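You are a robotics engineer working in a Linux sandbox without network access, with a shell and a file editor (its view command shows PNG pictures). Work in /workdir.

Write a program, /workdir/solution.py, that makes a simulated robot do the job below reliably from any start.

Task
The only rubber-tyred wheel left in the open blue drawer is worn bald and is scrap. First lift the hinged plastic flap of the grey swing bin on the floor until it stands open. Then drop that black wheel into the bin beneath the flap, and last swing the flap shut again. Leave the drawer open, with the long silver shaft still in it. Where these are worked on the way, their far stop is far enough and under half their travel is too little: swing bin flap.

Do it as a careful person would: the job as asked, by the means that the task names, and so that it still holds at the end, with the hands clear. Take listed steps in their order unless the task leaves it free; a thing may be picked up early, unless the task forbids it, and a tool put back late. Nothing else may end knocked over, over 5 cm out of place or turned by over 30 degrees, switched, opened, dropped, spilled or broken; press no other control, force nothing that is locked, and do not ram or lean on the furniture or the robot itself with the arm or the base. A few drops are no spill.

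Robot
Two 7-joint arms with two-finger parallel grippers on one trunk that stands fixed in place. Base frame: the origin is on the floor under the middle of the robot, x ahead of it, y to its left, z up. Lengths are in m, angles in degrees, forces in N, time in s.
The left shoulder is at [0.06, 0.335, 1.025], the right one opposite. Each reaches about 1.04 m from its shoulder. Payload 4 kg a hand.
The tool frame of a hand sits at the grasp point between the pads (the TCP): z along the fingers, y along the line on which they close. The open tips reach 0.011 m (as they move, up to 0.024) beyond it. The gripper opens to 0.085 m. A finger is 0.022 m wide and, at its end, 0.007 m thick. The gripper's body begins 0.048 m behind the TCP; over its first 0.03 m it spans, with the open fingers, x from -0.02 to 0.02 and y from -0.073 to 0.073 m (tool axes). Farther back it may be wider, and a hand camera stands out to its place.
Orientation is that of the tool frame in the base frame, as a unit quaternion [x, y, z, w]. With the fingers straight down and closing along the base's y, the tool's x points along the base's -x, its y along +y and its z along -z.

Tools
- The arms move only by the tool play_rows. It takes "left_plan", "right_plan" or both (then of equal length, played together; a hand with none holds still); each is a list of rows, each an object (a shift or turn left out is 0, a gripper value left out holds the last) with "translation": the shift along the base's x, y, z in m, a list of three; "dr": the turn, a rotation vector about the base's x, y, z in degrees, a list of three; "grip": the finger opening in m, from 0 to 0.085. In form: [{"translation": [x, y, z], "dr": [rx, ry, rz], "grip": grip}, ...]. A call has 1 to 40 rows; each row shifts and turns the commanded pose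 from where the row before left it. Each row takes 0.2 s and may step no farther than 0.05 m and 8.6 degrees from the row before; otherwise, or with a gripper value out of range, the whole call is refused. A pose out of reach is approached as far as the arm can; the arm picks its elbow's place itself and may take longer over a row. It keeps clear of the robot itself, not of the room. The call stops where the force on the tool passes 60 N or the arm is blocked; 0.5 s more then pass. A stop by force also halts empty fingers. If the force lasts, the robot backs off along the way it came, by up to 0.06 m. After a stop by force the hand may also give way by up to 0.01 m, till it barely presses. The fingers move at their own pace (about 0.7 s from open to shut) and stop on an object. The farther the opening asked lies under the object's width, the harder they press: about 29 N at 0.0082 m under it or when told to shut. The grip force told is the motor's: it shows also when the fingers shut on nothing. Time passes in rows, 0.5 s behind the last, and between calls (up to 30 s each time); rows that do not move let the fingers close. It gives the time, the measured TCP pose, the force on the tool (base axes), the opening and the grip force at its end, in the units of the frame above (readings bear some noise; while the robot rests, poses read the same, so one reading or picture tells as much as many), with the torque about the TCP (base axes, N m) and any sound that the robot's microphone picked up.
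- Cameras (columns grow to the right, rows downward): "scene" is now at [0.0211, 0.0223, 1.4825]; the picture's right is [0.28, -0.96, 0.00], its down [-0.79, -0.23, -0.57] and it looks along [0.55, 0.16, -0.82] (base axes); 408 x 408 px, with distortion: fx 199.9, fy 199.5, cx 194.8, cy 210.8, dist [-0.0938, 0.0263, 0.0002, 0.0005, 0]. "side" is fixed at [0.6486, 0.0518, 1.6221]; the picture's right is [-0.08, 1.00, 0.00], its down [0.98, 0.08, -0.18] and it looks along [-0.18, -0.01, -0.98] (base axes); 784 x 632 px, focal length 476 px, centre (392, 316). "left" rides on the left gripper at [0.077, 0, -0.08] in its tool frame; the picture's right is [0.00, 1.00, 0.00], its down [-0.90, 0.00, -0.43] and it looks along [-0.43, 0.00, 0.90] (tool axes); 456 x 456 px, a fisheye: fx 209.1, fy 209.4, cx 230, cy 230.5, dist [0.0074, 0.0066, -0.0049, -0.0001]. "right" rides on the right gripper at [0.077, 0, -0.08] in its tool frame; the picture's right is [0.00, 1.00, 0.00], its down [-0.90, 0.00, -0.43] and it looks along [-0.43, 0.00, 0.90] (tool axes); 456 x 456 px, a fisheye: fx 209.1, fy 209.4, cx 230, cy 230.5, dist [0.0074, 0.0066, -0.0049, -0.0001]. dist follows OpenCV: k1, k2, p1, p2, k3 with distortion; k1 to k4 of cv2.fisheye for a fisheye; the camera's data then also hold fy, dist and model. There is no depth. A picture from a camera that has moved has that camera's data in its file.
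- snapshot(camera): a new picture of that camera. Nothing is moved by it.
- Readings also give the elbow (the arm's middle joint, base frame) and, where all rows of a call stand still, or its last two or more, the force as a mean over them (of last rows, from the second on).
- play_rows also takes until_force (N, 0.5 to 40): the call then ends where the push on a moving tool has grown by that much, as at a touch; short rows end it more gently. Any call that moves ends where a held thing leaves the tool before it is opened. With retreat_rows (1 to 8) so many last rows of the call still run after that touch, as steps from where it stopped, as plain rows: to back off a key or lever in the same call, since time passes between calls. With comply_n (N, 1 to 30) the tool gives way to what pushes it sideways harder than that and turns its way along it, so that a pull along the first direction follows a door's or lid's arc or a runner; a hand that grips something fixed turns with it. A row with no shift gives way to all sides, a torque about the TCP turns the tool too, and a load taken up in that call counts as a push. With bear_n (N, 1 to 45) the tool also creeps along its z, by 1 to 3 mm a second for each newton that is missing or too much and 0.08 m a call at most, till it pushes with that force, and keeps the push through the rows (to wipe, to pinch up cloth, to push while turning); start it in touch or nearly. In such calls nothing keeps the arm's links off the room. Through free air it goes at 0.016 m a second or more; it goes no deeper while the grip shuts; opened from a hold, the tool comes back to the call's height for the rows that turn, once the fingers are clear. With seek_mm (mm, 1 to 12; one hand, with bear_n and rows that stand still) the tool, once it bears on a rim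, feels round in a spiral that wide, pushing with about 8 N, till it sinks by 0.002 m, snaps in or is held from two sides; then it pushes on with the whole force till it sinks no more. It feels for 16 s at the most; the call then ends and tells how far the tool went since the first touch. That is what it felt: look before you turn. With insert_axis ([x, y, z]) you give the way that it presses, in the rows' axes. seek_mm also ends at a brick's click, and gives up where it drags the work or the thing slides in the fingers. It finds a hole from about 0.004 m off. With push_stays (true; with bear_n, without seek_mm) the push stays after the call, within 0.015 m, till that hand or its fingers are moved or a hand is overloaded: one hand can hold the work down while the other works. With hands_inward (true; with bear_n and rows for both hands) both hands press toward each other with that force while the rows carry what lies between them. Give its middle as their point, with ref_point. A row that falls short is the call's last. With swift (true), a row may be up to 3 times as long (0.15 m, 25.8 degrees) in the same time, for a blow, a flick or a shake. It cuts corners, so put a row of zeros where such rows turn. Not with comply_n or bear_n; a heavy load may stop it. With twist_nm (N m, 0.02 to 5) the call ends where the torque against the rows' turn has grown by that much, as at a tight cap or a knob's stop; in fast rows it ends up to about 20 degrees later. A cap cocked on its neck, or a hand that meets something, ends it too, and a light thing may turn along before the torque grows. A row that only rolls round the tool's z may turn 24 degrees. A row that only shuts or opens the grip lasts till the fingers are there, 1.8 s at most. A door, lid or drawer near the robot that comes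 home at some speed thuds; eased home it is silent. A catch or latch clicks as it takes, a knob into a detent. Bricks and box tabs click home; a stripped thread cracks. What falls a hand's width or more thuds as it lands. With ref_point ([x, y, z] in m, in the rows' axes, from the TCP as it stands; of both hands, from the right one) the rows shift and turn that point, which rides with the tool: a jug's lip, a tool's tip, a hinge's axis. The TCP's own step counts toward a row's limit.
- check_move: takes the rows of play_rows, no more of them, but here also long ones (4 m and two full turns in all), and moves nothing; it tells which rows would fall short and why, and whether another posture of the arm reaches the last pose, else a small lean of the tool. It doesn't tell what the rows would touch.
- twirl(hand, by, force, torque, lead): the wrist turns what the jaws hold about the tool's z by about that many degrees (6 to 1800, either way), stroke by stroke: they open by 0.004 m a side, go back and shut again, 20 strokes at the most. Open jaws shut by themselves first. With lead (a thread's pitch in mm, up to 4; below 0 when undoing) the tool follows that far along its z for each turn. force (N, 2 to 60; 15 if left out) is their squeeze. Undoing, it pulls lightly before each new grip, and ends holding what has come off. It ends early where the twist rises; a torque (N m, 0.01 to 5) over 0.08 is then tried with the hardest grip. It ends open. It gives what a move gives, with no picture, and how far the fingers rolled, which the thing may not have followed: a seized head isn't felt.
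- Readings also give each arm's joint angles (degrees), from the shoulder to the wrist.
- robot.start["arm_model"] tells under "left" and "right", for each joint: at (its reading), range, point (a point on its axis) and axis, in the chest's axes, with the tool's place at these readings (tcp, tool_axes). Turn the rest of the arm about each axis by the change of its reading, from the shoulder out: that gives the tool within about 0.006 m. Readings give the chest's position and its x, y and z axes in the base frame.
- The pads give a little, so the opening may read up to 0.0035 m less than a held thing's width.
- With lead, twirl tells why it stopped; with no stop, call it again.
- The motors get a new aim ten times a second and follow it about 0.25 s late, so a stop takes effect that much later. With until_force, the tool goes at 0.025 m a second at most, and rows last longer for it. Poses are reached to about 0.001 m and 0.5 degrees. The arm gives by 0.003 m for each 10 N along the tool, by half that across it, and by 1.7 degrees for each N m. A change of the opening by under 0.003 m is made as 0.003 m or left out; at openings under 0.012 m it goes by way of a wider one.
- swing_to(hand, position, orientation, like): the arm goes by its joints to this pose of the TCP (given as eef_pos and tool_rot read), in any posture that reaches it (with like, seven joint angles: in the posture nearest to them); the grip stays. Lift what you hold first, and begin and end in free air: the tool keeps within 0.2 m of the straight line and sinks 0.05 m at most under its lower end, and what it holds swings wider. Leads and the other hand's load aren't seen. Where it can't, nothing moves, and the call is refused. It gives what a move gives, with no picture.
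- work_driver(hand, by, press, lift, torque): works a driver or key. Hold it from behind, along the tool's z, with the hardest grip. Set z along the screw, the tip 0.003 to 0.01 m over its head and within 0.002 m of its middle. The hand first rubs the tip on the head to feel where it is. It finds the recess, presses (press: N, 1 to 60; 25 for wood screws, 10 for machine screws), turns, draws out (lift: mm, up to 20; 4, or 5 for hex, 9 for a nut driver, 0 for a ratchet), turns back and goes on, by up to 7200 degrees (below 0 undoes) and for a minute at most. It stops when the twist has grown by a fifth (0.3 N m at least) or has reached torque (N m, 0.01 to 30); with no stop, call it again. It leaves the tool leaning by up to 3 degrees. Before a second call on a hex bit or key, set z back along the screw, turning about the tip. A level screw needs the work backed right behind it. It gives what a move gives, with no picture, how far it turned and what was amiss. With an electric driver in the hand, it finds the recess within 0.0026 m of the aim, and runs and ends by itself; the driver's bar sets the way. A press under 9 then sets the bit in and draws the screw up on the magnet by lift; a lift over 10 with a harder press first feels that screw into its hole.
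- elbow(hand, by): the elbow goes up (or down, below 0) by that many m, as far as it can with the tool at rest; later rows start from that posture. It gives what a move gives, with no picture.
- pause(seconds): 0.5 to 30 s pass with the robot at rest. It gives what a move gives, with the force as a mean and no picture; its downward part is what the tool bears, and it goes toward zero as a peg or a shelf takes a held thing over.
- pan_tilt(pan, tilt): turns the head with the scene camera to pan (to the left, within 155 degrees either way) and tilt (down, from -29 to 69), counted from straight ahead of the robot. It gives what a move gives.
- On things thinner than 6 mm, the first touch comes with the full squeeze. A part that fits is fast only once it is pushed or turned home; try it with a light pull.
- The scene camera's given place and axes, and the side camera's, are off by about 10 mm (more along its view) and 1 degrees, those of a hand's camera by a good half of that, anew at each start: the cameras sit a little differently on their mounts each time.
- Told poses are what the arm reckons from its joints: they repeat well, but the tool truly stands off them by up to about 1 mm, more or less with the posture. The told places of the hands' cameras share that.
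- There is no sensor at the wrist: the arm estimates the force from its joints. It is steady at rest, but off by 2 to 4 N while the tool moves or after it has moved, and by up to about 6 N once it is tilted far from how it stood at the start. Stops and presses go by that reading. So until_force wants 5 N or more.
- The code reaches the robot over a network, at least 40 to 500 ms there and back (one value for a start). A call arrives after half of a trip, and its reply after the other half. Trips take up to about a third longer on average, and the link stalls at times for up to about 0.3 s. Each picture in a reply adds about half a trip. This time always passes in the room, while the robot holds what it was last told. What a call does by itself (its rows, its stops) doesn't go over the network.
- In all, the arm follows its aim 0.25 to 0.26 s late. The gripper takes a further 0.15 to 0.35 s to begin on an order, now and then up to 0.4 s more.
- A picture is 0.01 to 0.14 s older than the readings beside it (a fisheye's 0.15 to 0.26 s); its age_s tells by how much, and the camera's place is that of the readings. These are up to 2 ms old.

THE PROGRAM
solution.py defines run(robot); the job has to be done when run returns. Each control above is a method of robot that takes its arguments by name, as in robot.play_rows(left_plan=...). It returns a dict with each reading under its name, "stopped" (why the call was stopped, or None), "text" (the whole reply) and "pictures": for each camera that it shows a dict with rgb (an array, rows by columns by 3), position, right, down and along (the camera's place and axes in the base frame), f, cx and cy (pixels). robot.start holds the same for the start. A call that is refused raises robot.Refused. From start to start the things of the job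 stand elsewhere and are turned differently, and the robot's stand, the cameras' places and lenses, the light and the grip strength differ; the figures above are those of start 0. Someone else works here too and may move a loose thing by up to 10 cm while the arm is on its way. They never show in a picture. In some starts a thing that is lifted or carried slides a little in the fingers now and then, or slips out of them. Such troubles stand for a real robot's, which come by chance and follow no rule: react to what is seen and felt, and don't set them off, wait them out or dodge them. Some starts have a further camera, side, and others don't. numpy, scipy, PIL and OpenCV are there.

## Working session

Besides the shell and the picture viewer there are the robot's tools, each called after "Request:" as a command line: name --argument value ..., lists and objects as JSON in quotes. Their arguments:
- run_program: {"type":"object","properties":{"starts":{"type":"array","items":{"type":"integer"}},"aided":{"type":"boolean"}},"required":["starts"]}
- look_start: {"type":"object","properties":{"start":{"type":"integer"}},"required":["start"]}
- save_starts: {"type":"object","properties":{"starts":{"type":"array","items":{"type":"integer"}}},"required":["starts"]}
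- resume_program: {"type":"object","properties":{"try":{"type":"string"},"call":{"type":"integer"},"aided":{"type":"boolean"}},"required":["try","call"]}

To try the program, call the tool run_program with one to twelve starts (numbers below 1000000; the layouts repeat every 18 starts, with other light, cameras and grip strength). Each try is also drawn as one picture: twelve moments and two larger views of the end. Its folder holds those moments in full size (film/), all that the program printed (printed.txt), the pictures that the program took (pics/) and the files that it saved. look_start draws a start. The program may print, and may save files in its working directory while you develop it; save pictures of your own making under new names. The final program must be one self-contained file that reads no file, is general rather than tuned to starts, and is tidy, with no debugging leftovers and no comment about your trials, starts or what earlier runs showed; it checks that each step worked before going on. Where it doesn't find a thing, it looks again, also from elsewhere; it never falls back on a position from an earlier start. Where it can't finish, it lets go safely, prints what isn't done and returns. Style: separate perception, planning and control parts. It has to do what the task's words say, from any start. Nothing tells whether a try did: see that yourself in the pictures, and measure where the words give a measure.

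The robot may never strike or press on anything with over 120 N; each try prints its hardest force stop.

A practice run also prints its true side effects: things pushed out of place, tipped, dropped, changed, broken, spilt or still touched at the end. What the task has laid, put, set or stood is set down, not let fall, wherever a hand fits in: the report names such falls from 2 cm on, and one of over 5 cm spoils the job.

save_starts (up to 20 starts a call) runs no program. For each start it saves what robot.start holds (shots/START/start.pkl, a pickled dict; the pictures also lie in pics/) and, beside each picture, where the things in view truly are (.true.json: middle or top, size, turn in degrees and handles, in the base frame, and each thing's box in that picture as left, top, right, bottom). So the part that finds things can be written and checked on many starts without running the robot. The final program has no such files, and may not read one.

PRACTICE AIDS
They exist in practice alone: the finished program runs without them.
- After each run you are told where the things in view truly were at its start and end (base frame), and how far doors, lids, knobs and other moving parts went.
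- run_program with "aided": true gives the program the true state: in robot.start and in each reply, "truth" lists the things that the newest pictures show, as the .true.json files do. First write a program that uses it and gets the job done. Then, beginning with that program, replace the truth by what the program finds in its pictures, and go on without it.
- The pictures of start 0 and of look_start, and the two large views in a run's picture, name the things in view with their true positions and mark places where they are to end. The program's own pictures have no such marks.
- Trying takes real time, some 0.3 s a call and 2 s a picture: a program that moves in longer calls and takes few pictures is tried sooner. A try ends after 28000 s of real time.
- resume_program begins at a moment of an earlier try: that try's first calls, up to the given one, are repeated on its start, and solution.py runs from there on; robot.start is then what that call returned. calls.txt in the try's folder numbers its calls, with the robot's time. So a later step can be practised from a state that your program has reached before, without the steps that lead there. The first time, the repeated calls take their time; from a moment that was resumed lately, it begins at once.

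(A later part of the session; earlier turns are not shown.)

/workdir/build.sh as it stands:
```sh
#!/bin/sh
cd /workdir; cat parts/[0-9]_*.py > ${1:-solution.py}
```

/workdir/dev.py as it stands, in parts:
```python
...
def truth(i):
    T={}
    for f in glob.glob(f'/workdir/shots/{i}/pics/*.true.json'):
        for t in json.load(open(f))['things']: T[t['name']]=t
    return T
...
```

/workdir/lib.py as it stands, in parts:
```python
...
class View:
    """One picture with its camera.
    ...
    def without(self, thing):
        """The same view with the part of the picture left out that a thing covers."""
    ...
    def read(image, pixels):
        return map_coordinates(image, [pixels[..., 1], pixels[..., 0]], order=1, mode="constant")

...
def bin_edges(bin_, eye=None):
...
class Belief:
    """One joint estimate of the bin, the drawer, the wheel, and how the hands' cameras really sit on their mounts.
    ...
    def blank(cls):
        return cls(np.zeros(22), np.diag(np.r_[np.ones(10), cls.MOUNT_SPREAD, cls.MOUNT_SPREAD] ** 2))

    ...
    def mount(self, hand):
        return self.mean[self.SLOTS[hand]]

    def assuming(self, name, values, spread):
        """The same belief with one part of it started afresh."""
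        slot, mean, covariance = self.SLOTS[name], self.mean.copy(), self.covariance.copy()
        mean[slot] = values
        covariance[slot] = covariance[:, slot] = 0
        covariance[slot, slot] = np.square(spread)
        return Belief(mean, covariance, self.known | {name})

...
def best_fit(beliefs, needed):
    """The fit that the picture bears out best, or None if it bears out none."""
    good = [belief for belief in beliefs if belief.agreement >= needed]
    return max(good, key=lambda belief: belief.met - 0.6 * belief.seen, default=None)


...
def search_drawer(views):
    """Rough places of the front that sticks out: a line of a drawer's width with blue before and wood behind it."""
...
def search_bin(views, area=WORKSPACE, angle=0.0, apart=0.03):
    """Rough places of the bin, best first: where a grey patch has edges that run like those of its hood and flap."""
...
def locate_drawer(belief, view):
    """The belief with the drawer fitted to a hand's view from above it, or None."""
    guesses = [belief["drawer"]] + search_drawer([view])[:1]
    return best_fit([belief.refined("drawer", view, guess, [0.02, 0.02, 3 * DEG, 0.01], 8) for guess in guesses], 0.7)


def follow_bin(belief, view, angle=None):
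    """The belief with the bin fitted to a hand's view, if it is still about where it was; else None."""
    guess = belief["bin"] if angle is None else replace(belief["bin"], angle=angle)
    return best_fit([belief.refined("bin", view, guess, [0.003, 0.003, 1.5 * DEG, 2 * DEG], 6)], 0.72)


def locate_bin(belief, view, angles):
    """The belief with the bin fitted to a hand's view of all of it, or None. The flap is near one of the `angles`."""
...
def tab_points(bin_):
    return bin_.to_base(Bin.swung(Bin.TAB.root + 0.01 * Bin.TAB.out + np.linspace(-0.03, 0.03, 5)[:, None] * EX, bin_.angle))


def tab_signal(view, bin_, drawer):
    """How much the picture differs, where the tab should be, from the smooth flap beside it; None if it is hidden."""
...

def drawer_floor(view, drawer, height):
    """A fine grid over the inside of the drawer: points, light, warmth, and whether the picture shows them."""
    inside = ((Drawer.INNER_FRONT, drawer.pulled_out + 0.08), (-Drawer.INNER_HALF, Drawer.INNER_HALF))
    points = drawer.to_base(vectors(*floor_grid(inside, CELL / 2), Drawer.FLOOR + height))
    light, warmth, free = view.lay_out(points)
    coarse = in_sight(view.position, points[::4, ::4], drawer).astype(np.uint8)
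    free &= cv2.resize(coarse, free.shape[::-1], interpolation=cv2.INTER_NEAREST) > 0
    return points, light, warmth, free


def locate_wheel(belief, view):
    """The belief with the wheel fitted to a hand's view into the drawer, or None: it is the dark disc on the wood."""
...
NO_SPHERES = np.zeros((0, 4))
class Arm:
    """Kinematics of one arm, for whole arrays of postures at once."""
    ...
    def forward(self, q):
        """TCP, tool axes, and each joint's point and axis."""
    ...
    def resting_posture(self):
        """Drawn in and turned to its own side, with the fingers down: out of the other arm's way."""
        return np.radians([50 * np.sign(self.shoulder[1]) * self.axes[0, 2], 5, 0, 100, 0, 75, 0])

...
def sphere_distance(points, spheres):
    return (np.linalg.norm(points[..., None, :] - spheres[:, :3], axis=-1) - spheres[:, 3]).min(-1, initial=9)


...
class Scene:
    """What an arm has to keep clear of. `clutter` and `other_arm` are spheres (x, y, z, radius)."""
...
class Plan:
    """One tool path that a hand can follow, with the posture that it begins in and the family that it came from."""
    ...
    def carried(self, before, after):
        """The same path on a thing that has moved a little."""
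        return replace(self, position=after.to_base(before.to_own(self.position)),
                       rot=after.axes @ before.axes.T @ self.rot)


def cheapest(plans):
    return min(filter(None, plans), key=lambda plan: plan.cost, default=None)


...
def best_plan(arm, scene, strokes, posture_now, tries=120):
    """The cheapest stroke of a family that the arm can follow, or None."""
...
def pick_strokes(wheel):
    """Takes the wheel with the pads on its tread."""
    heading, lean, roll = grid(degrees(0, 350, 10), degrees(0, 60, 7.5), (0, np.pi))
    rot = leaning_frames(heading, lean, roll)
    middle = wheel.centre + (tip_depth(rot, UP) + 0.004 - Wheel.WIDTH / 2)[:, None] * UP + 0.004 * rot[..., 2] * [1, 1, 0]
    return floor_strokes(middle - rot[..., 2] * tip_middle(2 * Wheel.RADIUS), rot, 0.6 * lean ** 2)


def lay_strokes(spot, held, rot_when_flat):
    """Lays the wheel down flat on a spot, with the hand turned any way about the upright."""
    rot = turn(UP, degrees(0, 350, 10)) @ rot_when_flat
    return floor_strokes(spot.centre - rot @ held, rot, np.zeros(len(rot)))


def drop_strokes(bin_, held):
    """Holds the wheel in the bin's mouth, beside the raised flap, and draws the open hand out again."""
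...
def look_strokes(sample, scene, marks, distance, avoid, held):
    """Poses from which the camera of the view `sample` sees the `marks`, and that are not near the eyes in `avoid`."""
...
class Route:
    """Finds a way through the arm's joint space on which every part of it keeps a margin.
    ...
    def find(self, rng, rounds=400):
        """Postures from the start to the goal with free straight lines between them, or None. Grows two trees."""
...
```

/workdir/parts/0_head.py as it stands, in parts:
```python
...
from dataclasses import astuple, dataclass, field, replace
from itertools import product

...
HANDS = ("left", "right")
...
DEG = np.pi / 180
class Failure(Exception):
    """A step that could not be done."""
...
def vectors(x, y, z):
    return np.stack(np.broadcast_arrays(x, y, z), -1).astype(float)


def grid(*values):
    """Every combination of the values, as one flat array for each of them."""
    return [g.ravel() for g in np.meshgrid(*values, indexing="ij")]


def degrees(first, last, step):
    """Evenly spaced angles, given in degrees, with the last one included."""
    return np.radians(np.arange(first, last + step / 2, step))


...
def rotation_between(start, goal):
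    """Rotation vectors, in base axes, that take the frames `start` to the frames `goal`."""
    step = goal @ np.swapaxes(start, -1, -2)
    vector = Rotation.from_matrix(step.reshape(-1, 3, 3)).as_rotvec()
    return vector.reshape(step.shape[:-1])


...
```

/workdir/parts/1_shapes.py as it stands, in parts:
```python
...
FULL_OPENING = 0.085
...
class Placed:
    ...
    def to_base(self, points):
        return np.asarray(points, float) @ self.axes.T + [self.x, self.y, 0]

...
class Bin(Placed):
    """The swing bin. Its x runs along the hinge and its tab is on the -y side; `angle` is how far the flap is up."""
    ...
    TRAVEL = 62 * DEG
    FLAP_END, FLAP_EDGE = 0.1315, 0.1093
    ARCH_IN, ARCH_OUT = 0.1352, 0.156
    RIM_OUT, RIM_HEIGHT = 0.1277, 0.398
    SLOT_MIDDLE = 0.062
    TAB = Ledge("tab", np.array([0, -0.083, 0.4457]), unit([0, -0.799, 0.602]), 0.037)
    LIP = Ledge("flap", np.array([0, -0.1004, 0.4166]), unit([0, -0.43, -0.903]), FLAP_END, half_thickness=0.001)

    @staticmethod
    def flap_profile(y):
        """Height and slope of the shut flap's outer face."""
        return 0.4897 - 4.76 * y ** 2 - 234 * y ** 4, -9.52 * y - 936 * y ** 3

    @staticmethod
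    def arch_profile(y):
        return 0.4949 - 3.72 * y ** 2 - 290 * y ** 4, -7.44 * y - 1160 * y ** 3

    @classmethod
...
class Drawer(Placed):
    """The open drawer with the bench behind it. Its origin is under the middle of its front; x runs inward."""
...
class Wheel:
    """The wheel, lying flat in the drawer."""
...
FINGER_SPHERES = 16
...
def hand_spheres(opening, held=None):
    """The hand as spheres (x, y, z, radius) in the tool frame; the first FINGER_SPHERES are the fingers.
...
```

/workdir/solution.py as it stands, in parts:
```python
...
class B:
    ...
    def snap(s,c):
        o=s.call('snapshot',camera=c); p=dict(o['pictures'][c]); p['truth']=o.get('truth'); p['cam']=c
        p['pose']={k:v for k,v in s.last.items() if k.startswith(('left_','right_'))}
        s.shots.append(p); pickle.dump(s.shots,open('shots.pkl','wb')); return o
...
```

```bash
cd /workdir; cat > parts/4_control.py <<'E'
# ======================================================================================================================
# Control
# ======================================================================================================================

class Body:
    """The robot's arms, hands and cameras, with the newest readings. Moves return whether they ran to their end."""
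    ROWS_PER_CALL, ROW_TURN, HOP = 40, 5 * DEG, 50 * DEG

    def __init__(self, robot):
        self.robot, self.readings = robot, dict(robot.start)
        self.arms = {hand: Arm(hand, robot.start) for hand in HANDS}

    def _call(self, tool, **arguments):
        reply = getattr(self.robot, tool)(**arguments)
        self.readings.update(reply)
        return not reply.get("stopped")

    def pose(self, hand):
        return (np.array(self.readings[f"{hand}_eef_pos"]),
                Rotation.from_quat(self.readings[f"{hand}_tool_rot"]).as_matrix())

    def posture(self, hand):
        return np.radians(self.readings[f"{hand}_joint angles"])

    def opening(self, hand):
        return float(np.clip(self.readings[f"{hand}_opening"], 0, FULL_OPENING))

    def wait(self, seconds):
        self._call("pause", seconds=seconds)

    def picture(self, camera):
        """A picture that is sure to be from after the last move."""
        self.wait(0.5)
        return self.robot.snapshot(camera=camera)["pictures"][camera]

    def turn_head(self, pan_degrees, tilt_degrees):
        self._call("pan_tilt", pan=pan_degrees, tilt=tilt_degrees)

    def grip(self, hand, opening):
        if abs(self.opening(hand) - opening) > 0.002:
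            self._call("play_rows", **{f"{hand}_plan": [{"grip": opening}]})

    def follow(self, hand, positions, rots, step=0.015, touch=None):
        """Takes the tool through the poses in straight lines. With `touch`, it stops at a push of so many newtons."""
        (position, rot), rows = self.pose(hand), []
        for next_position, next_rot in zip(positions, rots):
            shift, turning = next_position - position, rotation_between(rot, next_rot)
            count = int(np.ceil(max(np.linalg.norm(shift) / step, np.linalg.norm(turning) / self.ROW_TURN, 0.1)))
            rows += [{"translation": (shift / count).tolist(), "dr": np.degrees(turning / count).tolist()}] * count
            position, rot = next_position, next_rot
        guard = {} if touch is None else {"until_force": touch}
        return all(self._call("play_rows", **{f"{hand}_plan": rows[first:first + self.ROWS_PER_CALL]}, **guard)
                   for first in range(0, len(rows), self.ROWS_PER_CALL))

    def back_off(self, hand, distance=0.05):
        """Draws the hand straight back along its fingers."""
        position, rot = self.pose(hand)
        self.follow(hand, [position - distance * rot[:, 2]], [rot], 0.01, touch=20)

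    def swing(self, hand, path):
        """Takes the arm along a path of postures, in hops that are short enough to keep to it."""
        for first, last in zip(path, path[1:]):
            hops = int(np.ceil(abs(last - first).max() / self.HOP))
            for start, end in pairwise(np.linspace(first, last, hops + 1)):
                if not self._hop(hand, start, end):
                    return False
        return True

    def _hop(self, hand, start, end):
        position, rot = self.arms[hand].forward(end)[:2]
        try:
            return self._call("swing_to", hand=hand, position=position.tolist(), like=np.degrees(end).tolist(),
                              orientation=Rotation.from_matrix(rot).as_quat().tolist())
        except self.robot.Refused:
            middle = (start + end) / 2
            return (abs(end - start).max() > self.HOP / 4
                    and self._hop(hand, start, middle) and self._hop(hand, middle, end))


E
cat > parts/5_job.py <<'E'
# ======================================================================================================================
# The job
# ======================================================================================================================

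def other(hand):
    return HANDS[1 - HANDS.index(hand)]


class Job:
    """Looks, plans and moves in turn, and checks each step in a new picture or by the fingers' opening."""
    WIDE_OPEN, OPEN_ENOUGH, SHUT = 59 * DEG, 54 * DEG, 1.5 * DEG
    TAB_GRIP, WHEEL_GRIP = 0.067, 0.055
    FLAP_ANGLES = degrees(0, 60, 10)

    def __init__(self, robot):
        self.body, self.belief = Body(robot), Belief.blank()
        self.clutter = NO_SPHERES
        self.held = dict.fromkeys(HANDS)            # where a hand holds the wheel's centre, in its tool frame
        self.rot_when_flat = None                   # the tool's axes when it took the wheel
        self.samples = {}                           # one view of each hand's camera, to plan looks with
        self.rng = np.random.default_rng(0)

    # Moving --------------------------------------------------------------------------------------------------------

    def scene(self, hand, other_rests=True):
        arm = self.body.arms[other(hand)]
        posture = arm.resting_posture() if other_rests else self.body.posture(arm.hand)
        other_arm = np.column_stack(arm.spheres(posture, hand_spheres(FULL_OPENING)[FINGER_SPHERES::2]))
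        return Scene(self.belief["drawer"], self.belief["bin"], self.clutter, other_arm)

    def plan(self, hand, strokes):
        return best_plan(self.body.arms[hand], self.scene(hand), strokes, self.body.posture(hand))

    def travel(self, hand, goal):
        """Takes the arm to a posture through free air. Ends early, with False, where it loses the wheel."""
        spheres = hand_spheres(self.body.opening(hand), self.held[hand])
        for margin in (0.05, 0.04, 0.03, 0.02):
            if abs(self.body.posture(hand) - goal).max() < 1 * DEG:
                return True
            route = Route(self.body.arms[hand], self.scene(hand, False), spheres, self.body.posture(hand), goal, margin)
            path = route.find(self.rng)
            arrived = path is not None and self.body.swing(hand, path)
            if self.has_lost_wheel(hand):
                return False
            if arrived:
                return True
        raise Failure(f"the {hand} arm finds no free way")

    def rest(self, hand):
        self.travel(hand, self.body.arms[hand].resting_posture())

    def approach(self, plan):
        """Takes the hand to the start of a plan, with the other arm out of the way and the fingers set."""
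        hand, opening = plan.hand, plan.strokes.opening
        self.rest(other(hand))
        if self.held[hand] is not None:
            return self.travel(hand, plan.posture)
        self.body.grip(hand, min(opening, self.body.opening(hand)))
        self.travel(hand, plan.posture)
        self.body.grip(hand, opening)
        return True

    def has_lost_wheel(self, hand):
        """Whether the fingers have just closed on nothing where the wheel was."""
        if self.held[hand] is None or self.body.opening(hand) > self.WHEEL_GRIP + 0.004:
            return False
        print("The wheel slipped out of the fingers.")
        self.held[hand] = None
        return True

    # Looking -------------------------------------------------------------------------------------------------------

    def view(self, camera, picture=None):
        """A view from a camera. A hand's camera is calibrated by the first picture that shows its open fingers well."""
        picture = self.body.picture(camera) if picture is None else picture
        if camera not in HANDS:
            return View(camera, picture)
        tool, opening = self.body.pose(camera), self.body.opening(camera)
        spheres = hand_spheres(opening, self.held[camera])
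        if camera not in self.belief.known and opening > FULL_OPENING - 0.001:
            calibrated = self.belief.calibrated(View(camera, picture, self.belief.mount(camera), tool))
            self.belief = best_fit([calibrated], 0.65) or self.belief
        view = View(camera, picture, self.belief.mount(camera), tool, spheres)
        self.samples.setdefault(camera, view)
        return view

    def overviews(self, first):
        """Sets of views of the room: the `first`, then ever new ones from the head and from the raised hands."""
        yield first
        for pan, hand in ((0, "left"), (40, "left"), (-40, "right")):
            self.rest(hand)
            self.rest(other(hand))
            self.body.turn_head(pan, 55)
            views = [self.view("scene")]
            self.travel(hand, self.body.arms[hand].resting_posture() * [abs(pan) / 100, 1, 1, 1, 1, 1, 1])
            yield views + [self.view(hand)]

    def looks(self, marks, distance, count, hands=HANDS):
        """Views of the marks, each from a new place. A hand that holds the wheel does the looking itself."""
        eyes = []
        for _ in range(count):
            free = [hand for hand in HANDS if self.held[hand] is not None] or hands
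            plan = cheapest(self.plan(hand, look_strokes(self.samples[hand], self.scene(hand), marks, distance, eyes,
                                                         self.held[hand])) for hand in free)
            if plan is None:
                return
            self.approach(plan)
            view = self.view(plan.hand)
            eyes.append(view.position)
            yield view

    def drawer_looks(self, count):
        drawer = self.belief["drawer"]
        floor = vectors(*grid(np.linspace(0.06, 0.26, 4), np.linspace(-0.21, 0.21, 5)), Drawer.FLOOR + 0.015)
        front = vectors(0.01, np.linspace(-0.26, 0.26, 5), Drawer.TOP + 0.002)
        return self.looks(drawer.to_base(np.vstack([floor, front])), 0.36, count)

    def bin_looks(self, count):
        bin_ = self.belief["bin"]
        marks = [bin_edges(bin_).points[::4], tab_points(bin_), tab_points(bin_.half_turned())]
        return self.looks(np.vstack(marks), 0.36, count)

    def find_drawer(self, first_views):
        for views in self.overviews(first_views):
            for guess in search_drawer(views)[:1]:
                self.belief = self.belief.assuming("drawer", astuple(guess), 0.03)
                for view in self.drawer_looks(2):
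                    if fit := locate_drawer(self.belief, view):
                        self.belief = fit
                        return
        raise Failure("the open drawer is not to be seen")

    def find_bin(self, first_views):
        """Finds the shut bin, and then the side of its flap that has the tab."""
        for views in self.overviews(first_views):
            for guess in search_bin([view.without(self.belief["drawer"]) for view in views], apart=0.15)[:2]:
                self.belief = self.belief.assuming("bin", astuple(guess), 0.03)
                signals = []
                for view in self.bin_looks(4):
                    if fit := locate_bin(self.belief, view, [0.0]):
                        self.belief, bin_ = fit, fit["bin"]
                        signals.append([tab_signal(view, side, fit["drawer"]) for side in (bin_, bin_.half_turned())])
                        if (side := tab_side(signals)) is not None:
                            self.belief = fit.assuming("bin", astuple((bin_, bin_.half_turned())[side]), 0.002)
                            return
        raise Failure("the bin and the tab of its flap are not to be seen")

    def inspect_bin(self, expected):
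        """Finds where the bin stands now and how far its flap is up."""
        self.belief = self.belief.assuming("bin", astuple(replace(self.belief["bin"], angle=expected)), 0.01)
        for view in self.bin_looks(4):
            if fit := locate_bin(self.belief, view, [expected, *self.FLAP_ANGLES]):
                self.belief = fit
                return
        raise Failure("the bin is not to be seen any more")

    def spot_wheel(self, view):
        """Takes the wheel's place and the things around it from a view, if that shows the wheel."""
        fit = locate_wheel(self.belief, view)
        if fit:
            self.belief, self.clutter = fit, find_clutter(view, fit["drawer"], fit["wheel"])
        return fit is not None

    def find_wheel(self):
        for view in self.drawer_looks(3):
            self.belief = locate_drawer(self.belief, view) or self.belief
            if self.spot_wheel(view):
                return
        raise Failure("the wheel is not to be seen in the drawer")

    def settle_on_bin(self, plan, blind):
        """From the start of a plan: the plan put right by a close look, or None if the bin is not where it was."""
        before, fit = self.belief["bin"], follow_bin(self.belief, self.view(plan.hand))
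        if fit is None:
            return plan if blind else None
        self.belief, after = fit, fit["bin"]
        near = np.hypot(after.x - before.x, after.y - before.y) < 0.012 and abs(after.angle - before.angle) < 4 * DEG
        return plan.carried(before, after) if near else None

    # The flap ------------------------------------------------------------------------------------------------------

    def plan_swing(self, goal, families):
        """The cheapest stroke to the goal or, where the drawer leaves no room for one, to a stage on the way."""
        bin_, best = self.belief["bin"], None
        way = goal - bin_.angle
        for share, surcharge in ((1, 0), (0.7, 1.5), (0.5, 2), (0.4, 2.5), (0.25, 3.5)):
            for family in families:
                if (best is None or best.cost > surcharge + 1.2) and (share == 1 or share * abs(way) > 10 * DEG):
                    strokes = family(bin_, bin_.angle + share * way)
                    strokes.cost = strokes.cost + surcharge
                    best = cheapest([best] + [self.plan(hand, strokes) for hand in HANDS])
        return best

    def swing_flap(self, plan):
        """Runs a stroke from its first pose. Returns whether the fingers got hold of the flap and went all the way."""
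        body, hand, pinch = self.body, plan.hand, plan.strokes.opening > 0
        reached = body.follow(hand, plan.position[:3], plan.rot[:3], 0.005, touch=9)
        if reached and pinch:
            body.grip(hand, self.TAB_GRIP)
            reached = body.opening(hand) > self.TAB_GRIP + 0.003
        done = reached and body.follow(hand, plan.position[3:-2], plan.rot[3:-2], 0.005, touch=14)
        body.grip(hand, plan.strokes.opening)
        if not (done and body.follow(hand, plan.position[-2:], plan.rot[-2:], 0.008)):
            body.back_off(hand)
        return done

    def move_flap(self, goal, families, is_there, attempts):
        """Swings the flap toward `goal` till a look shows that it `is_there`. Returns whether it is."""
        blind = False
        for _ in range(attempts):
            before = self.belief["bin"]
            plan = None if is_there(before.angle) else self.plan_swing(goal, families)
            if plan is None:
                break
            self.approach(plan)
            plan = self.settle_on_bin(plan, blind)
            swung = plan is not None and self.swing_flap(plan)
            self.inspect_bin(np.clip(plan.strokes.flap[-1], 0, Bin.TRAVEL) if swung else before.angle)
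            blind = plan is None and self.belief["bin"].is_near(before)
        return is_there(self.belief["bin"].angle)

    def open_flap(self):
        families = (pinch_strokes, hook_strokes, lip_strokes)
        self.move_flap(Bin.TRAVEL + 2 * DEG, families, lambda angle: angle > self.WIDE_OPEN, 6)
        if self.belief["bin"].angle < self.OPEN_ENOUGH:
            raise Failure("the flap does not stand open")

    def shut_flap(self):
        if not self.move_flap(-2.5 * DEG, (push_strokes,), lambda angle: angle < self.SHUT, 6):
            raise Failure("the flap does not shut")

    # The wheel -----------------------------------------------------------------------------------------------------

    def plan_pick(self):
        """The pick with the cheapest way to the bin; a hand that can't reach the bin pays for the other one's help."""
        wheel, plans = self.belief["wheel"], []
        for hand in HANDS:
            if pick := self.plan(hand, pick_strokes(wheel)):
                drop = self.plan(hand, drop_strokes(self.belief["bin"], (wheel.centre - pick.position[2]) @ pick.rot[2]))
                plans.append(replace(pick, cost=pick.cost + min(drop.cost if drop else np.inf, self.RELAY_COST)))
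        if not plans:
            raise Failure("no hand can reach the wheel")
        return cheapest(plans)

    RELAY_COST = 4.0

    def pick_wheel(self):
        """Takes the wheel out of the drawer. Returns the hand that holds it, or None."""
        self.find_wheel()
        for _ in range(3):
            before, plan = self.belief["wheel"], self.plan_pick()
            self.approach(plan)
            if not self.spot_wheel(self.view(plan.hand)):
                return None
            shift = self.belief["wheel"].centre - before.centre
            if np.linalg.norm(shift) < 0.006:
                return self.take_wheel(replace(plan, position=plan.position + shift))
        return None

    def take_wheel(self, plan):
        body, hand = self.body, plan.hand
        if body.follow(hand, plan.position[:3], plan.rot[:3], 0.005, touch=8):
            body.grip(hand, self.WHEEL_GRIP)
            if abs(body.opening(hand) - 2 * Wheel.RADIUS) < 0.006:
                self.held[hand] = (self.belief["wheel"].centre - plan.position[2]) @ plan.rot[2]
                self.rot_when_flat = plan.rot[2]
            else:
                body.grip(hand, FULL_OPENING)
        body.follow(hand, plan.position[3:], plan.rot[3:], 0.01)
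        self.has_lost_wheel(hand)
        return None if self.held[hand] is None else hand

    def lay_wheel(self, hand):
        """Sets the wheel down on a free spot in the drawer; if it can, on one where the other hand can take it."""
        spots = [Wheel(*self.belief["drawer"].to_base([x, y, 0])[:2])
                 for x, y in product((0.13, 0.18), np.linspace(-0.17, 0.17, 6))]
        plans = []
        for spot in spots:
            if sphere_distance(spot.centre, self.clutter) > Wheel.RADIUS + 0.015:
                if plan := self.plan(hand, lay_strokes(spot, self.held[hand], self.rot_when_flat)):
                    onward = self.plan(other(hand), pick_strokes(spot))
                    plans.append(replace(plan, cost=plan.cost + (onward.cost if onward else 20)))
        plan = cheapest(plans)
        if plan is None:
            raise Failure("there is no spot to set the wheel down on")
        if self.approach(plan):
            self.body.follow(hand, plan.position[:3], plan.rot[:3], 0.005, touch=7)
            self.held[hand] = None
            self.body.grip(hand, FULL_OPENING)
            self.body.follow(hand, plan.position[3:], plan.rot[3:], 0.01)

    def drop_wheel(self, hand):
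        """Lets the wheel fall into the bin. Returns whether it did; if not, the hand is empty all the same."""
        body, blind = self.body, False
        for _ in range(3):
            before = self.belief["bin"]
            plan = self.plan(hand, drop_strokes(before, self.held[hand]))
            if plan is None or plan.cost > self.RELAY_COST + 1 or before.angle < self.OPEN_ENOUGH:
                break
            if not self.approach(plan):
                return False
            plan = self.settle_on_bin(plan, blind)
            if plan is not None:
                lowered = body.follow(hand, plan.position, plan.rot, 0.01, touch=8)
                if lowered and not self.has_lost_wheel(hand):
                    self.held[hand] = None
                    body.grip(hand, FULL_OPENING)
                    body.wait(1.0)
                self.has_lost_wheel(hand)
                body.follow(hand, plan.position[:1], plan.rot[:1], 0.015)
                if self.held[hand] is None:
                    return True
            self.inspect_bin(before.angle)
            if self.held[hand] is None:
                return False
            blind = plan is None and self.belief["bin"].is_near(before)
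        self.lay_wheel(hand)
        return False

    def bin_wheel(self):
        for _ in range(8):
            hand = self.pick_wheel()
            if hand is not None and self.drop_wheel(hand):
                self.inspect_bin(self.belief["bin"].angle)
                return
            if self.belief["bin"].angle < self.OPEN_ENOUGH:
                self.open_flap()
        raise Failure("the wheel does not get into the bin")

    # Beginning and end ---------------------------------------------------------------------------------------------

    def get_bearings(self):
        pictures = self.body.readings["pictures"]
        views = [self.view(camera, pictures.get(camera)) for camera in ("scene",) + HANDS]
        self.find_drawer(views)
        self.find_bin(views)

    def clear_hands(self):
        """Sets down what a hand still holds, and takes both arms away."""
        for hand in sorted(HANDS, key=lambda hand: self.held[hand] is None):
            if self.held[hand] is not None:
                self.lay_wheel(hand)
            self.rest(hand)


def run(robot):
    job = Job(robot)
    steps = [("find the drawer and the bin", job.get_bearings), ("lift the flap open", job.open_flap),
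             ("drop the wheel into the bin", job.bin_wheel), ("swing the flap shut", job.shut_flap)]
    for done, (name, step) in enumerate(steps):
        try:
            step()
            print(f"Done: {name}.")
        except (Failure, robot.Refused) as reason:
            print(f"Stopped, as {reason}. Not done: {'; '.join(name for name, _ in steps[done:])}.")
            break
    try:
        job.clear_hands()
    except (Failure, robot.Refused) as reason:
        print(f"The arms stay where they are, as {reason}.")
E
python - <<'E'
s=open('/workdir/parts/0_head.py').read()
s=s.replace("from itertools import product","from itertools import pairwise, product")
open('/workdir/parts/0_head.py','w').write(s)
s=open('/workdir/parts/1_shapes.py').read()
s=s.replace('''    @staticmethod
    def flap_profile(y):''','''    def half_turned(self):
        """The bin that looks the same but for having its tab on the other side."""
        return replace(self, yaw=self.yaw + np.pi, angle=-self.angle)

    def is_near(self, bin_, distance=0.005):
        """Whether no part of the hood or the flap is much farther than `distance` from where it is on `bin_`."""
        return (np.hypot(self.x - bin_.x, self.y - bin_.y) < distance
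                and 0.15 * max(abs(self.yaw - bin_.yaw), abs(self.angle - bin_.angle)) < distance)

    @staticmethod
    def flap_profile(y):''',1)
open('/workdir/parts/1_shapes.py','w').write(s)
s=open('/workdir/parts/5_job.py').read()
s=s.replace('''        self.belief, after = fit, fit["bin"]
        near = np.hypot(after.x - before.x, after.y - before.y) < 0.012 and abs(after.angle - before.angle) < 4 * DEG
        return plan.carried(before, after) if near else None''','''        self.belief = fit
        return plan.carried(before, fit["bin"]) if fit["bin"].is_near(before, 0.01) else None''')
open('/workdir/parts/5_job.py','w').write(s)
s=open('/workdir/parts/2_perception.py').read()
s=s.replace('''def drawer_floor(''','''def tab_side(signals):
    """Which of two sides has the tab (0 or 1), from pairs of their signals in several views; None if it is unsure."""
    first, second = (max((pair[side] for pair in signals if pair[side] is not None), default=None) for side in (0, 1))
    if first is None or second is None or max(first, second) < max(2.5 * min(first, second), 0.012):
        return None
    return int(second > first)


def drawer_floor(''',1)
open('/workdir/parts/2_perception.py','w').write(s)
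E
cat > debug_tail.py <<'E'


# ---- debugging (not part of the final program)
import pickle as _pk, time as _time, traceback as _tb
np.set_printoptions(precision=3, suppress=True, linewidth=200)
_LOG = []
_T = {}
def _fmt(x):
    if x is None: return 'None'
    if isinstance(x, Bin): return f'Bin({x.x:.4f},{x.y:.4f},{np.degrees(x.yaw):.1f},a={np.degrees(x.angle):.1f})'
    if isinstance(x, Drawer): return f'Drawer({x.x:.4f},{x.y:.4f},{np.degrees(x.yaw):.1f},{x.pulled_out:.3f})'
    if isinstance(x, Wheel): return f'Wheel{np.array(astuple(x))}'
    if isinstance(x, Plan): return f'Plan({x.hand},{x.strokes.touches},op={x.strokes.opening},cost={x.cost:.2f},p={x.position[0]},lean={np.degrees(np.arccos(-x.rot[0][2,2])):.0f},q={np.degrees(x.posture).round()},goal={None if x.strokes.flap is None else np.degrees(x.strokes.flap[-1]).round()})'
    return str(x)
def _err(b, name):
    try:
        if name == 'bin' and 'swing bin flap' in _T:
            f = _T['swing bin flap']; x = b['bin']; dy = (np.degrees(x.yaw - np.arctan2(f['axis'][1], f['axis'][0])) + 180) % 360 - 180
            return f" ERR {(x.x-f['pivot'][0])*1000:.1f} {(x.y-f['pivot'][1])*1000:.1f} yaw {dy:.1f} true angle {f['now']}"
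        if name == 'wheel' and 'bald wheel' in _T:
            return f" ERR {(b['wheel'].centre-_T['bald wheel']['centre'])*1000}"
    except Exception as e: return str(e)
    return ''
def _note_truth(reply):
    t = reply.get('truth')
    if t:
        t = t['things'] if isinstance(t, dict) else t
        _T.update({x['name']: x for x in t})
def _wrap_fn(name, thing):
    f = globals()[name]
    def g(belief, view, *a):
        t = _time.process_time(); r = f(belief, view, *a)
        _LOG[-1].setdefault('calls', []).append((name, belief.mean, belief.covariance, belief.known, a))
        print(f'  {name}[{len(_LOG)-1}]', 'None' if r is None else f'{_fmt(r[thing])} {r.met}/{r.seen}{_err(r, thing)}', f'{_time.process_time()-t:.1f}s')
        return r
    globals()[name] = g
for _n, _t in (('locate_drawer', 'drawer'), ('locate_bin', 'bin'), ('follow_bin', 'bin'), ('locate_wheel', 'wheel')): _wrap_fn(_n, _t)
_ts = tab_side
def tab_side(signals):
    r = _ts(signals); print('  tab signals', [[None if v is None else round(float(v), 4) for v in p] for p in signals], r); return r
_fc = find_clutter
def find_clutter(view, drawer, wheel):
    r = _fc(view, drawer, wheel); print('  clutter', len(r), (r.min(0)[:2], r.max(0)[:2]) if len(r) else '', _T.get('shaft', {}).get('centre')); return r
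_view = Job.view
def _v(self, camera, picture=None):
    if picture is None:
        self.body.wait(0.5); reply = self.body.robot.snapshot(camera=camera); _note_truth(reply); picture = reply['pictures'][camera]
    else: _note_truth(self.body.robot.start)
    v = _view(self, camera, picture)
    _LOG.append(dict(name=camera, picture=picture, mount=v.mount, tool=v.tool, opening=self.body.opening(camera) if camera in HANDS else None, held=self.held.get(camera), truth=dict(_T)))
    return v
Job.view = _v
_ap = Job.approach
def _a(self, plan):
    print(f"t={self.body.readings['t']} cpu={_time.process_time():.0f} approach", _fmt(plan)); r = _ap(self, plan)
    p, R = self.body.pose(plan.hand); e = np.linalg.norm(p - plan.position[0]); dq = np.degrees(abs(self.body.posture(plan.hand) - plan.posture).max())
    if e > .004 or dq > 3: print(f'  OFF by {e:.4f} m, {dq:.1f} deg')
    return r
Job.approach = _a
_c = Body._call
def _call(self, tool, **k):
    try: r = _c(self, tool, **k)
    except self.robot.Refused as e:
        print('  REFUSED', tool, e); raise
    o = self.readings; txt = o['text']
    if tool == 'play_rows':
        h = 'left' if 'left_plan' in k else 'right'
        print(f"    rows {h} n={len(k[h+'_plan'])} {k[h+'_plan'][0].get('grip','')} open={o[h+'_opening']} F={o[h+'_wrist_force']} p={o[h+'_eef_pos']}")
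    if not r: print('  STOPPED', tool, o['stopped'])
    for line in txt.split('\n'):
        if any(w in line.lower() for w in ('reach', 'sound', 'heard', 'thud', 'click')): print('    TEXT', tool, line[:300])
    return r
Body._call = _call
_sw = Body.swing
def _swing(self, hand, path):
    if len(path) > 2: print('    path', hand, len(path), 'len', round(float(np.degrees(sum(abs(b - a).max() for a, b in zip(path, path[1:]))))))
    return _sw(self, hand, path)
Body.swing = _swing
_run = run
def run(robot):
    try: _run(robot)
    except Exception: _tb.print_exc(); print(_tb.format_exc())
    finally: _pk.dump(_LOG, open('log.pkl', 'wb'))
E
cat > dbuild.sh <<'E'
#!/bin/sh
cd /workdir; ./build.sh lib.py; cat lib.py debug_tail.py > solution.py; python -c "import solution"
E
chmod +x dbuild.sh; ./dbuild.sh; python --version; python -c "
import dev; print(dev.truth(0).keys()); print(dev.truth(0)['swing bin flap'])"
```

```text
Python 3.13.15
dict_keys(['swing bin flap', 'bald wheel', 'swing bin', 'hex shaft', 'wheel drawer'])
{'name': 'swing bin flap', 'centre': [0.492, 0.445, 0.456], 'handles': [[0.524, 0.358, 0.451]], 'moves': 'turns', 'axis': [0.94, 0.35, 0.0], 'pivot': [0.491, 0.447, 0.484], 'now': 0.0, 'shut_open': [0.0, -62.0], 'box': [175, 155, 263, 250]}
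```

Request:
run_program --starts '[0]' --aided true

```text
start 0: the program ran to its end; ended at 179 s after 74 calls; force stops 0; side effects: none; picture: runs/006_start0/film.png
truly, at the start (base frame, m): swing bin flap middle [0.492, 0.445, 0.456], turned to 0.0 degrees (shut 0.0, open -62.0); bald wheel middle [0.779, -0.178, 0.702], turned 75.0 degrees; swing bin middle [0.491, 0.447, 0.249], turned 20.0 degrees; hex shaft middle [0.74, -0.045, 0.695], turned -90.0 degrees; wheel drawer middle [0.805, -0.145, 0.71], slid to 0.3 (shut 0.0, open 0.4)
truly, at the end (base frame, m): swing bin flap middle [0.491, 0.445, 0.455], turned to 1.6 degrees (shut 0.0, open -62.0); bald wheel middle [0.495, 0.526, 0.04], turned 150.0 degrees; swing bin middle [0.491, 0.446, 0.249], turned 20.0 degrees
truly, parts that move: swing bin flap turns from 0 (shut) to -62 (open) degrees: 0 at the start, -62 to 1.6 on the way, 1.6 at the end; wheel drawer slides from 0 (shut) to 400 (open) mm: 300 at the start, 300 to 300 on the way, 300 at the end; gear drawer slides from 0 (shut) to 400 (open) mm: 0 at the start, 0 to 0 on the way, 0 at the end
49 -0.152  0.976],lean=15,q=[20. 35.  3. 73.  2. 58. -4.],goal=None)
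  locate_drawer[7] Drawer(0.5929,-0.1435,-0.2,0.278) 92/108 0.3s
  locate_wheel[7] Wheel[ 0.778 -0.177] 41/60 ERR [-1.018  0.594  0.5  ] 0.1s
  clutter 50 (array([ 0.678, -0.045]), array([ 0.798, -0.04 ])) None
t=78.2 cpu=12 approach Plan(left,floor,op=0.085,cost=0.90,p=[ 0.753 -0.156  0.789],lean=45,q=[30. 65. -7. 63. -1.  7. 10.],goal=None)
    path left 3 len 85
  OFF by 0.0005 m, 3.7 deg
  locate_wheel[8] Wheel[ 0.78 -0.18] 49/60 ERR [ 0.68  -2.127  0.5  ] 0.1s
  clutter 0  None
    rows left n=20  open=0.0851 F=[1.2, 1.5, 0.8] p=[0.7786, -0.18, 0.7129]
    rows left n=1 0.055 open=0.07 F=[1.7, 2.1, 1.4] p=[0.7788, -0.1797, 0.7131]
    rows left n=9  open=0.07 F=[1.6, 2.8, -3.0] p=[0.7539, -0.1599, 0.7889]
t=105.0 cpu=14 approach Plan(left,None,op=0.085,cost=0.33,p=[0.476 0.513 0.595],lean=15,q=[-34.  68.  -5.  90. -11.  34. -34.],goal=None)
    path left 4 len 75
  follow_bin[9] Bin(0.4937,0.4463,19.9,a=61.8) 61/69 ERR 2.7 0.3 yaw 0.0 true angle -62.0 0.1s
    rows left n=19  open=0.07 F=[-0.1, -0.7, -0.3] p=[0.4744, 0.5123, 0.4254]
    rows left n=1 0.085 open=0.0851 F=[-0.2, -1.2, 0.4] p=[0.4745, 0.5124, 0.4257]
    TEXT play_rows heard: thud
    rows left n=12  open=0.0851 F=[0.9, -1.0, -0.2] p=[0.4755, 0.5168, 0.5952]
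t=129.4 cpu=16 approach Plan(left,None,op=0.085,cost=2.39,p=[0.507 0.439 0.728],lean=5,q=[-17.  47.  -1. 103.  -8.  31. -67.],goal=None)
  locate_bin[10] Bin(0.4937,0.4464,20.0,a=60.0) 89/104 ERR 2.7 0.4 yaw 0.1 true angle -61.9 3.2s
Done: drop the wheel into the bin.
t=135.7 cpu=23 approach Plan(left,flap,op=0.0,cost=0.07,p=[0.514 0.415 0.615],lean=10,q=[ -6.  64.   3.  91.   3.  33. -65.],goal=-2.0)
    rows left n=1 0.0 open=0.0 F=[-0.3, 0.1, 0.9] p=[0.5073, 0.4388, 0.7284]
  follow_bin[11] Bin(0.4935,0.4454,19.5,a=61.8) 72/91 ERR 2.5 -0.6 yaw -0.4 true angle -61.9 0.1s
    rows left n=15  open=0.0 F=[0.3, 0.3, 2.0] p=[0.5074, 0.4126, 0.5546]
    rows left n=18  open=0.0 F=[-0.2, 0.1, 0.7] p=[0.5179, 0.3816, 0.4938]
    TEXT play_rows heard: thud
    rows left n=9  open=0.0 F=[-0.1, 0.4, -0.3] p=[0.5285, 0.3709, 0.5525]
t=159.2 cpu=24 approach Plan(left,None,op=0.085,cost=0.07,p=[0.526 0.4   0.714],lean=9,q=[   1.   51.    8.   97.    3.   36. -104.],goal=None)
    rows left n=1 0.085 open=0.0851 F=[0.2, 1.0, 0.2] p=[0.5257, 0.4004, 0.7144]
  locate_bin[12] Bin(0.4919,0.4502,18.7,a=-0.3) 134/154 ERR 0.9 4.2 yaw -1.2 true angle 1.6 3.3s
Done: swing the flap shut.
```

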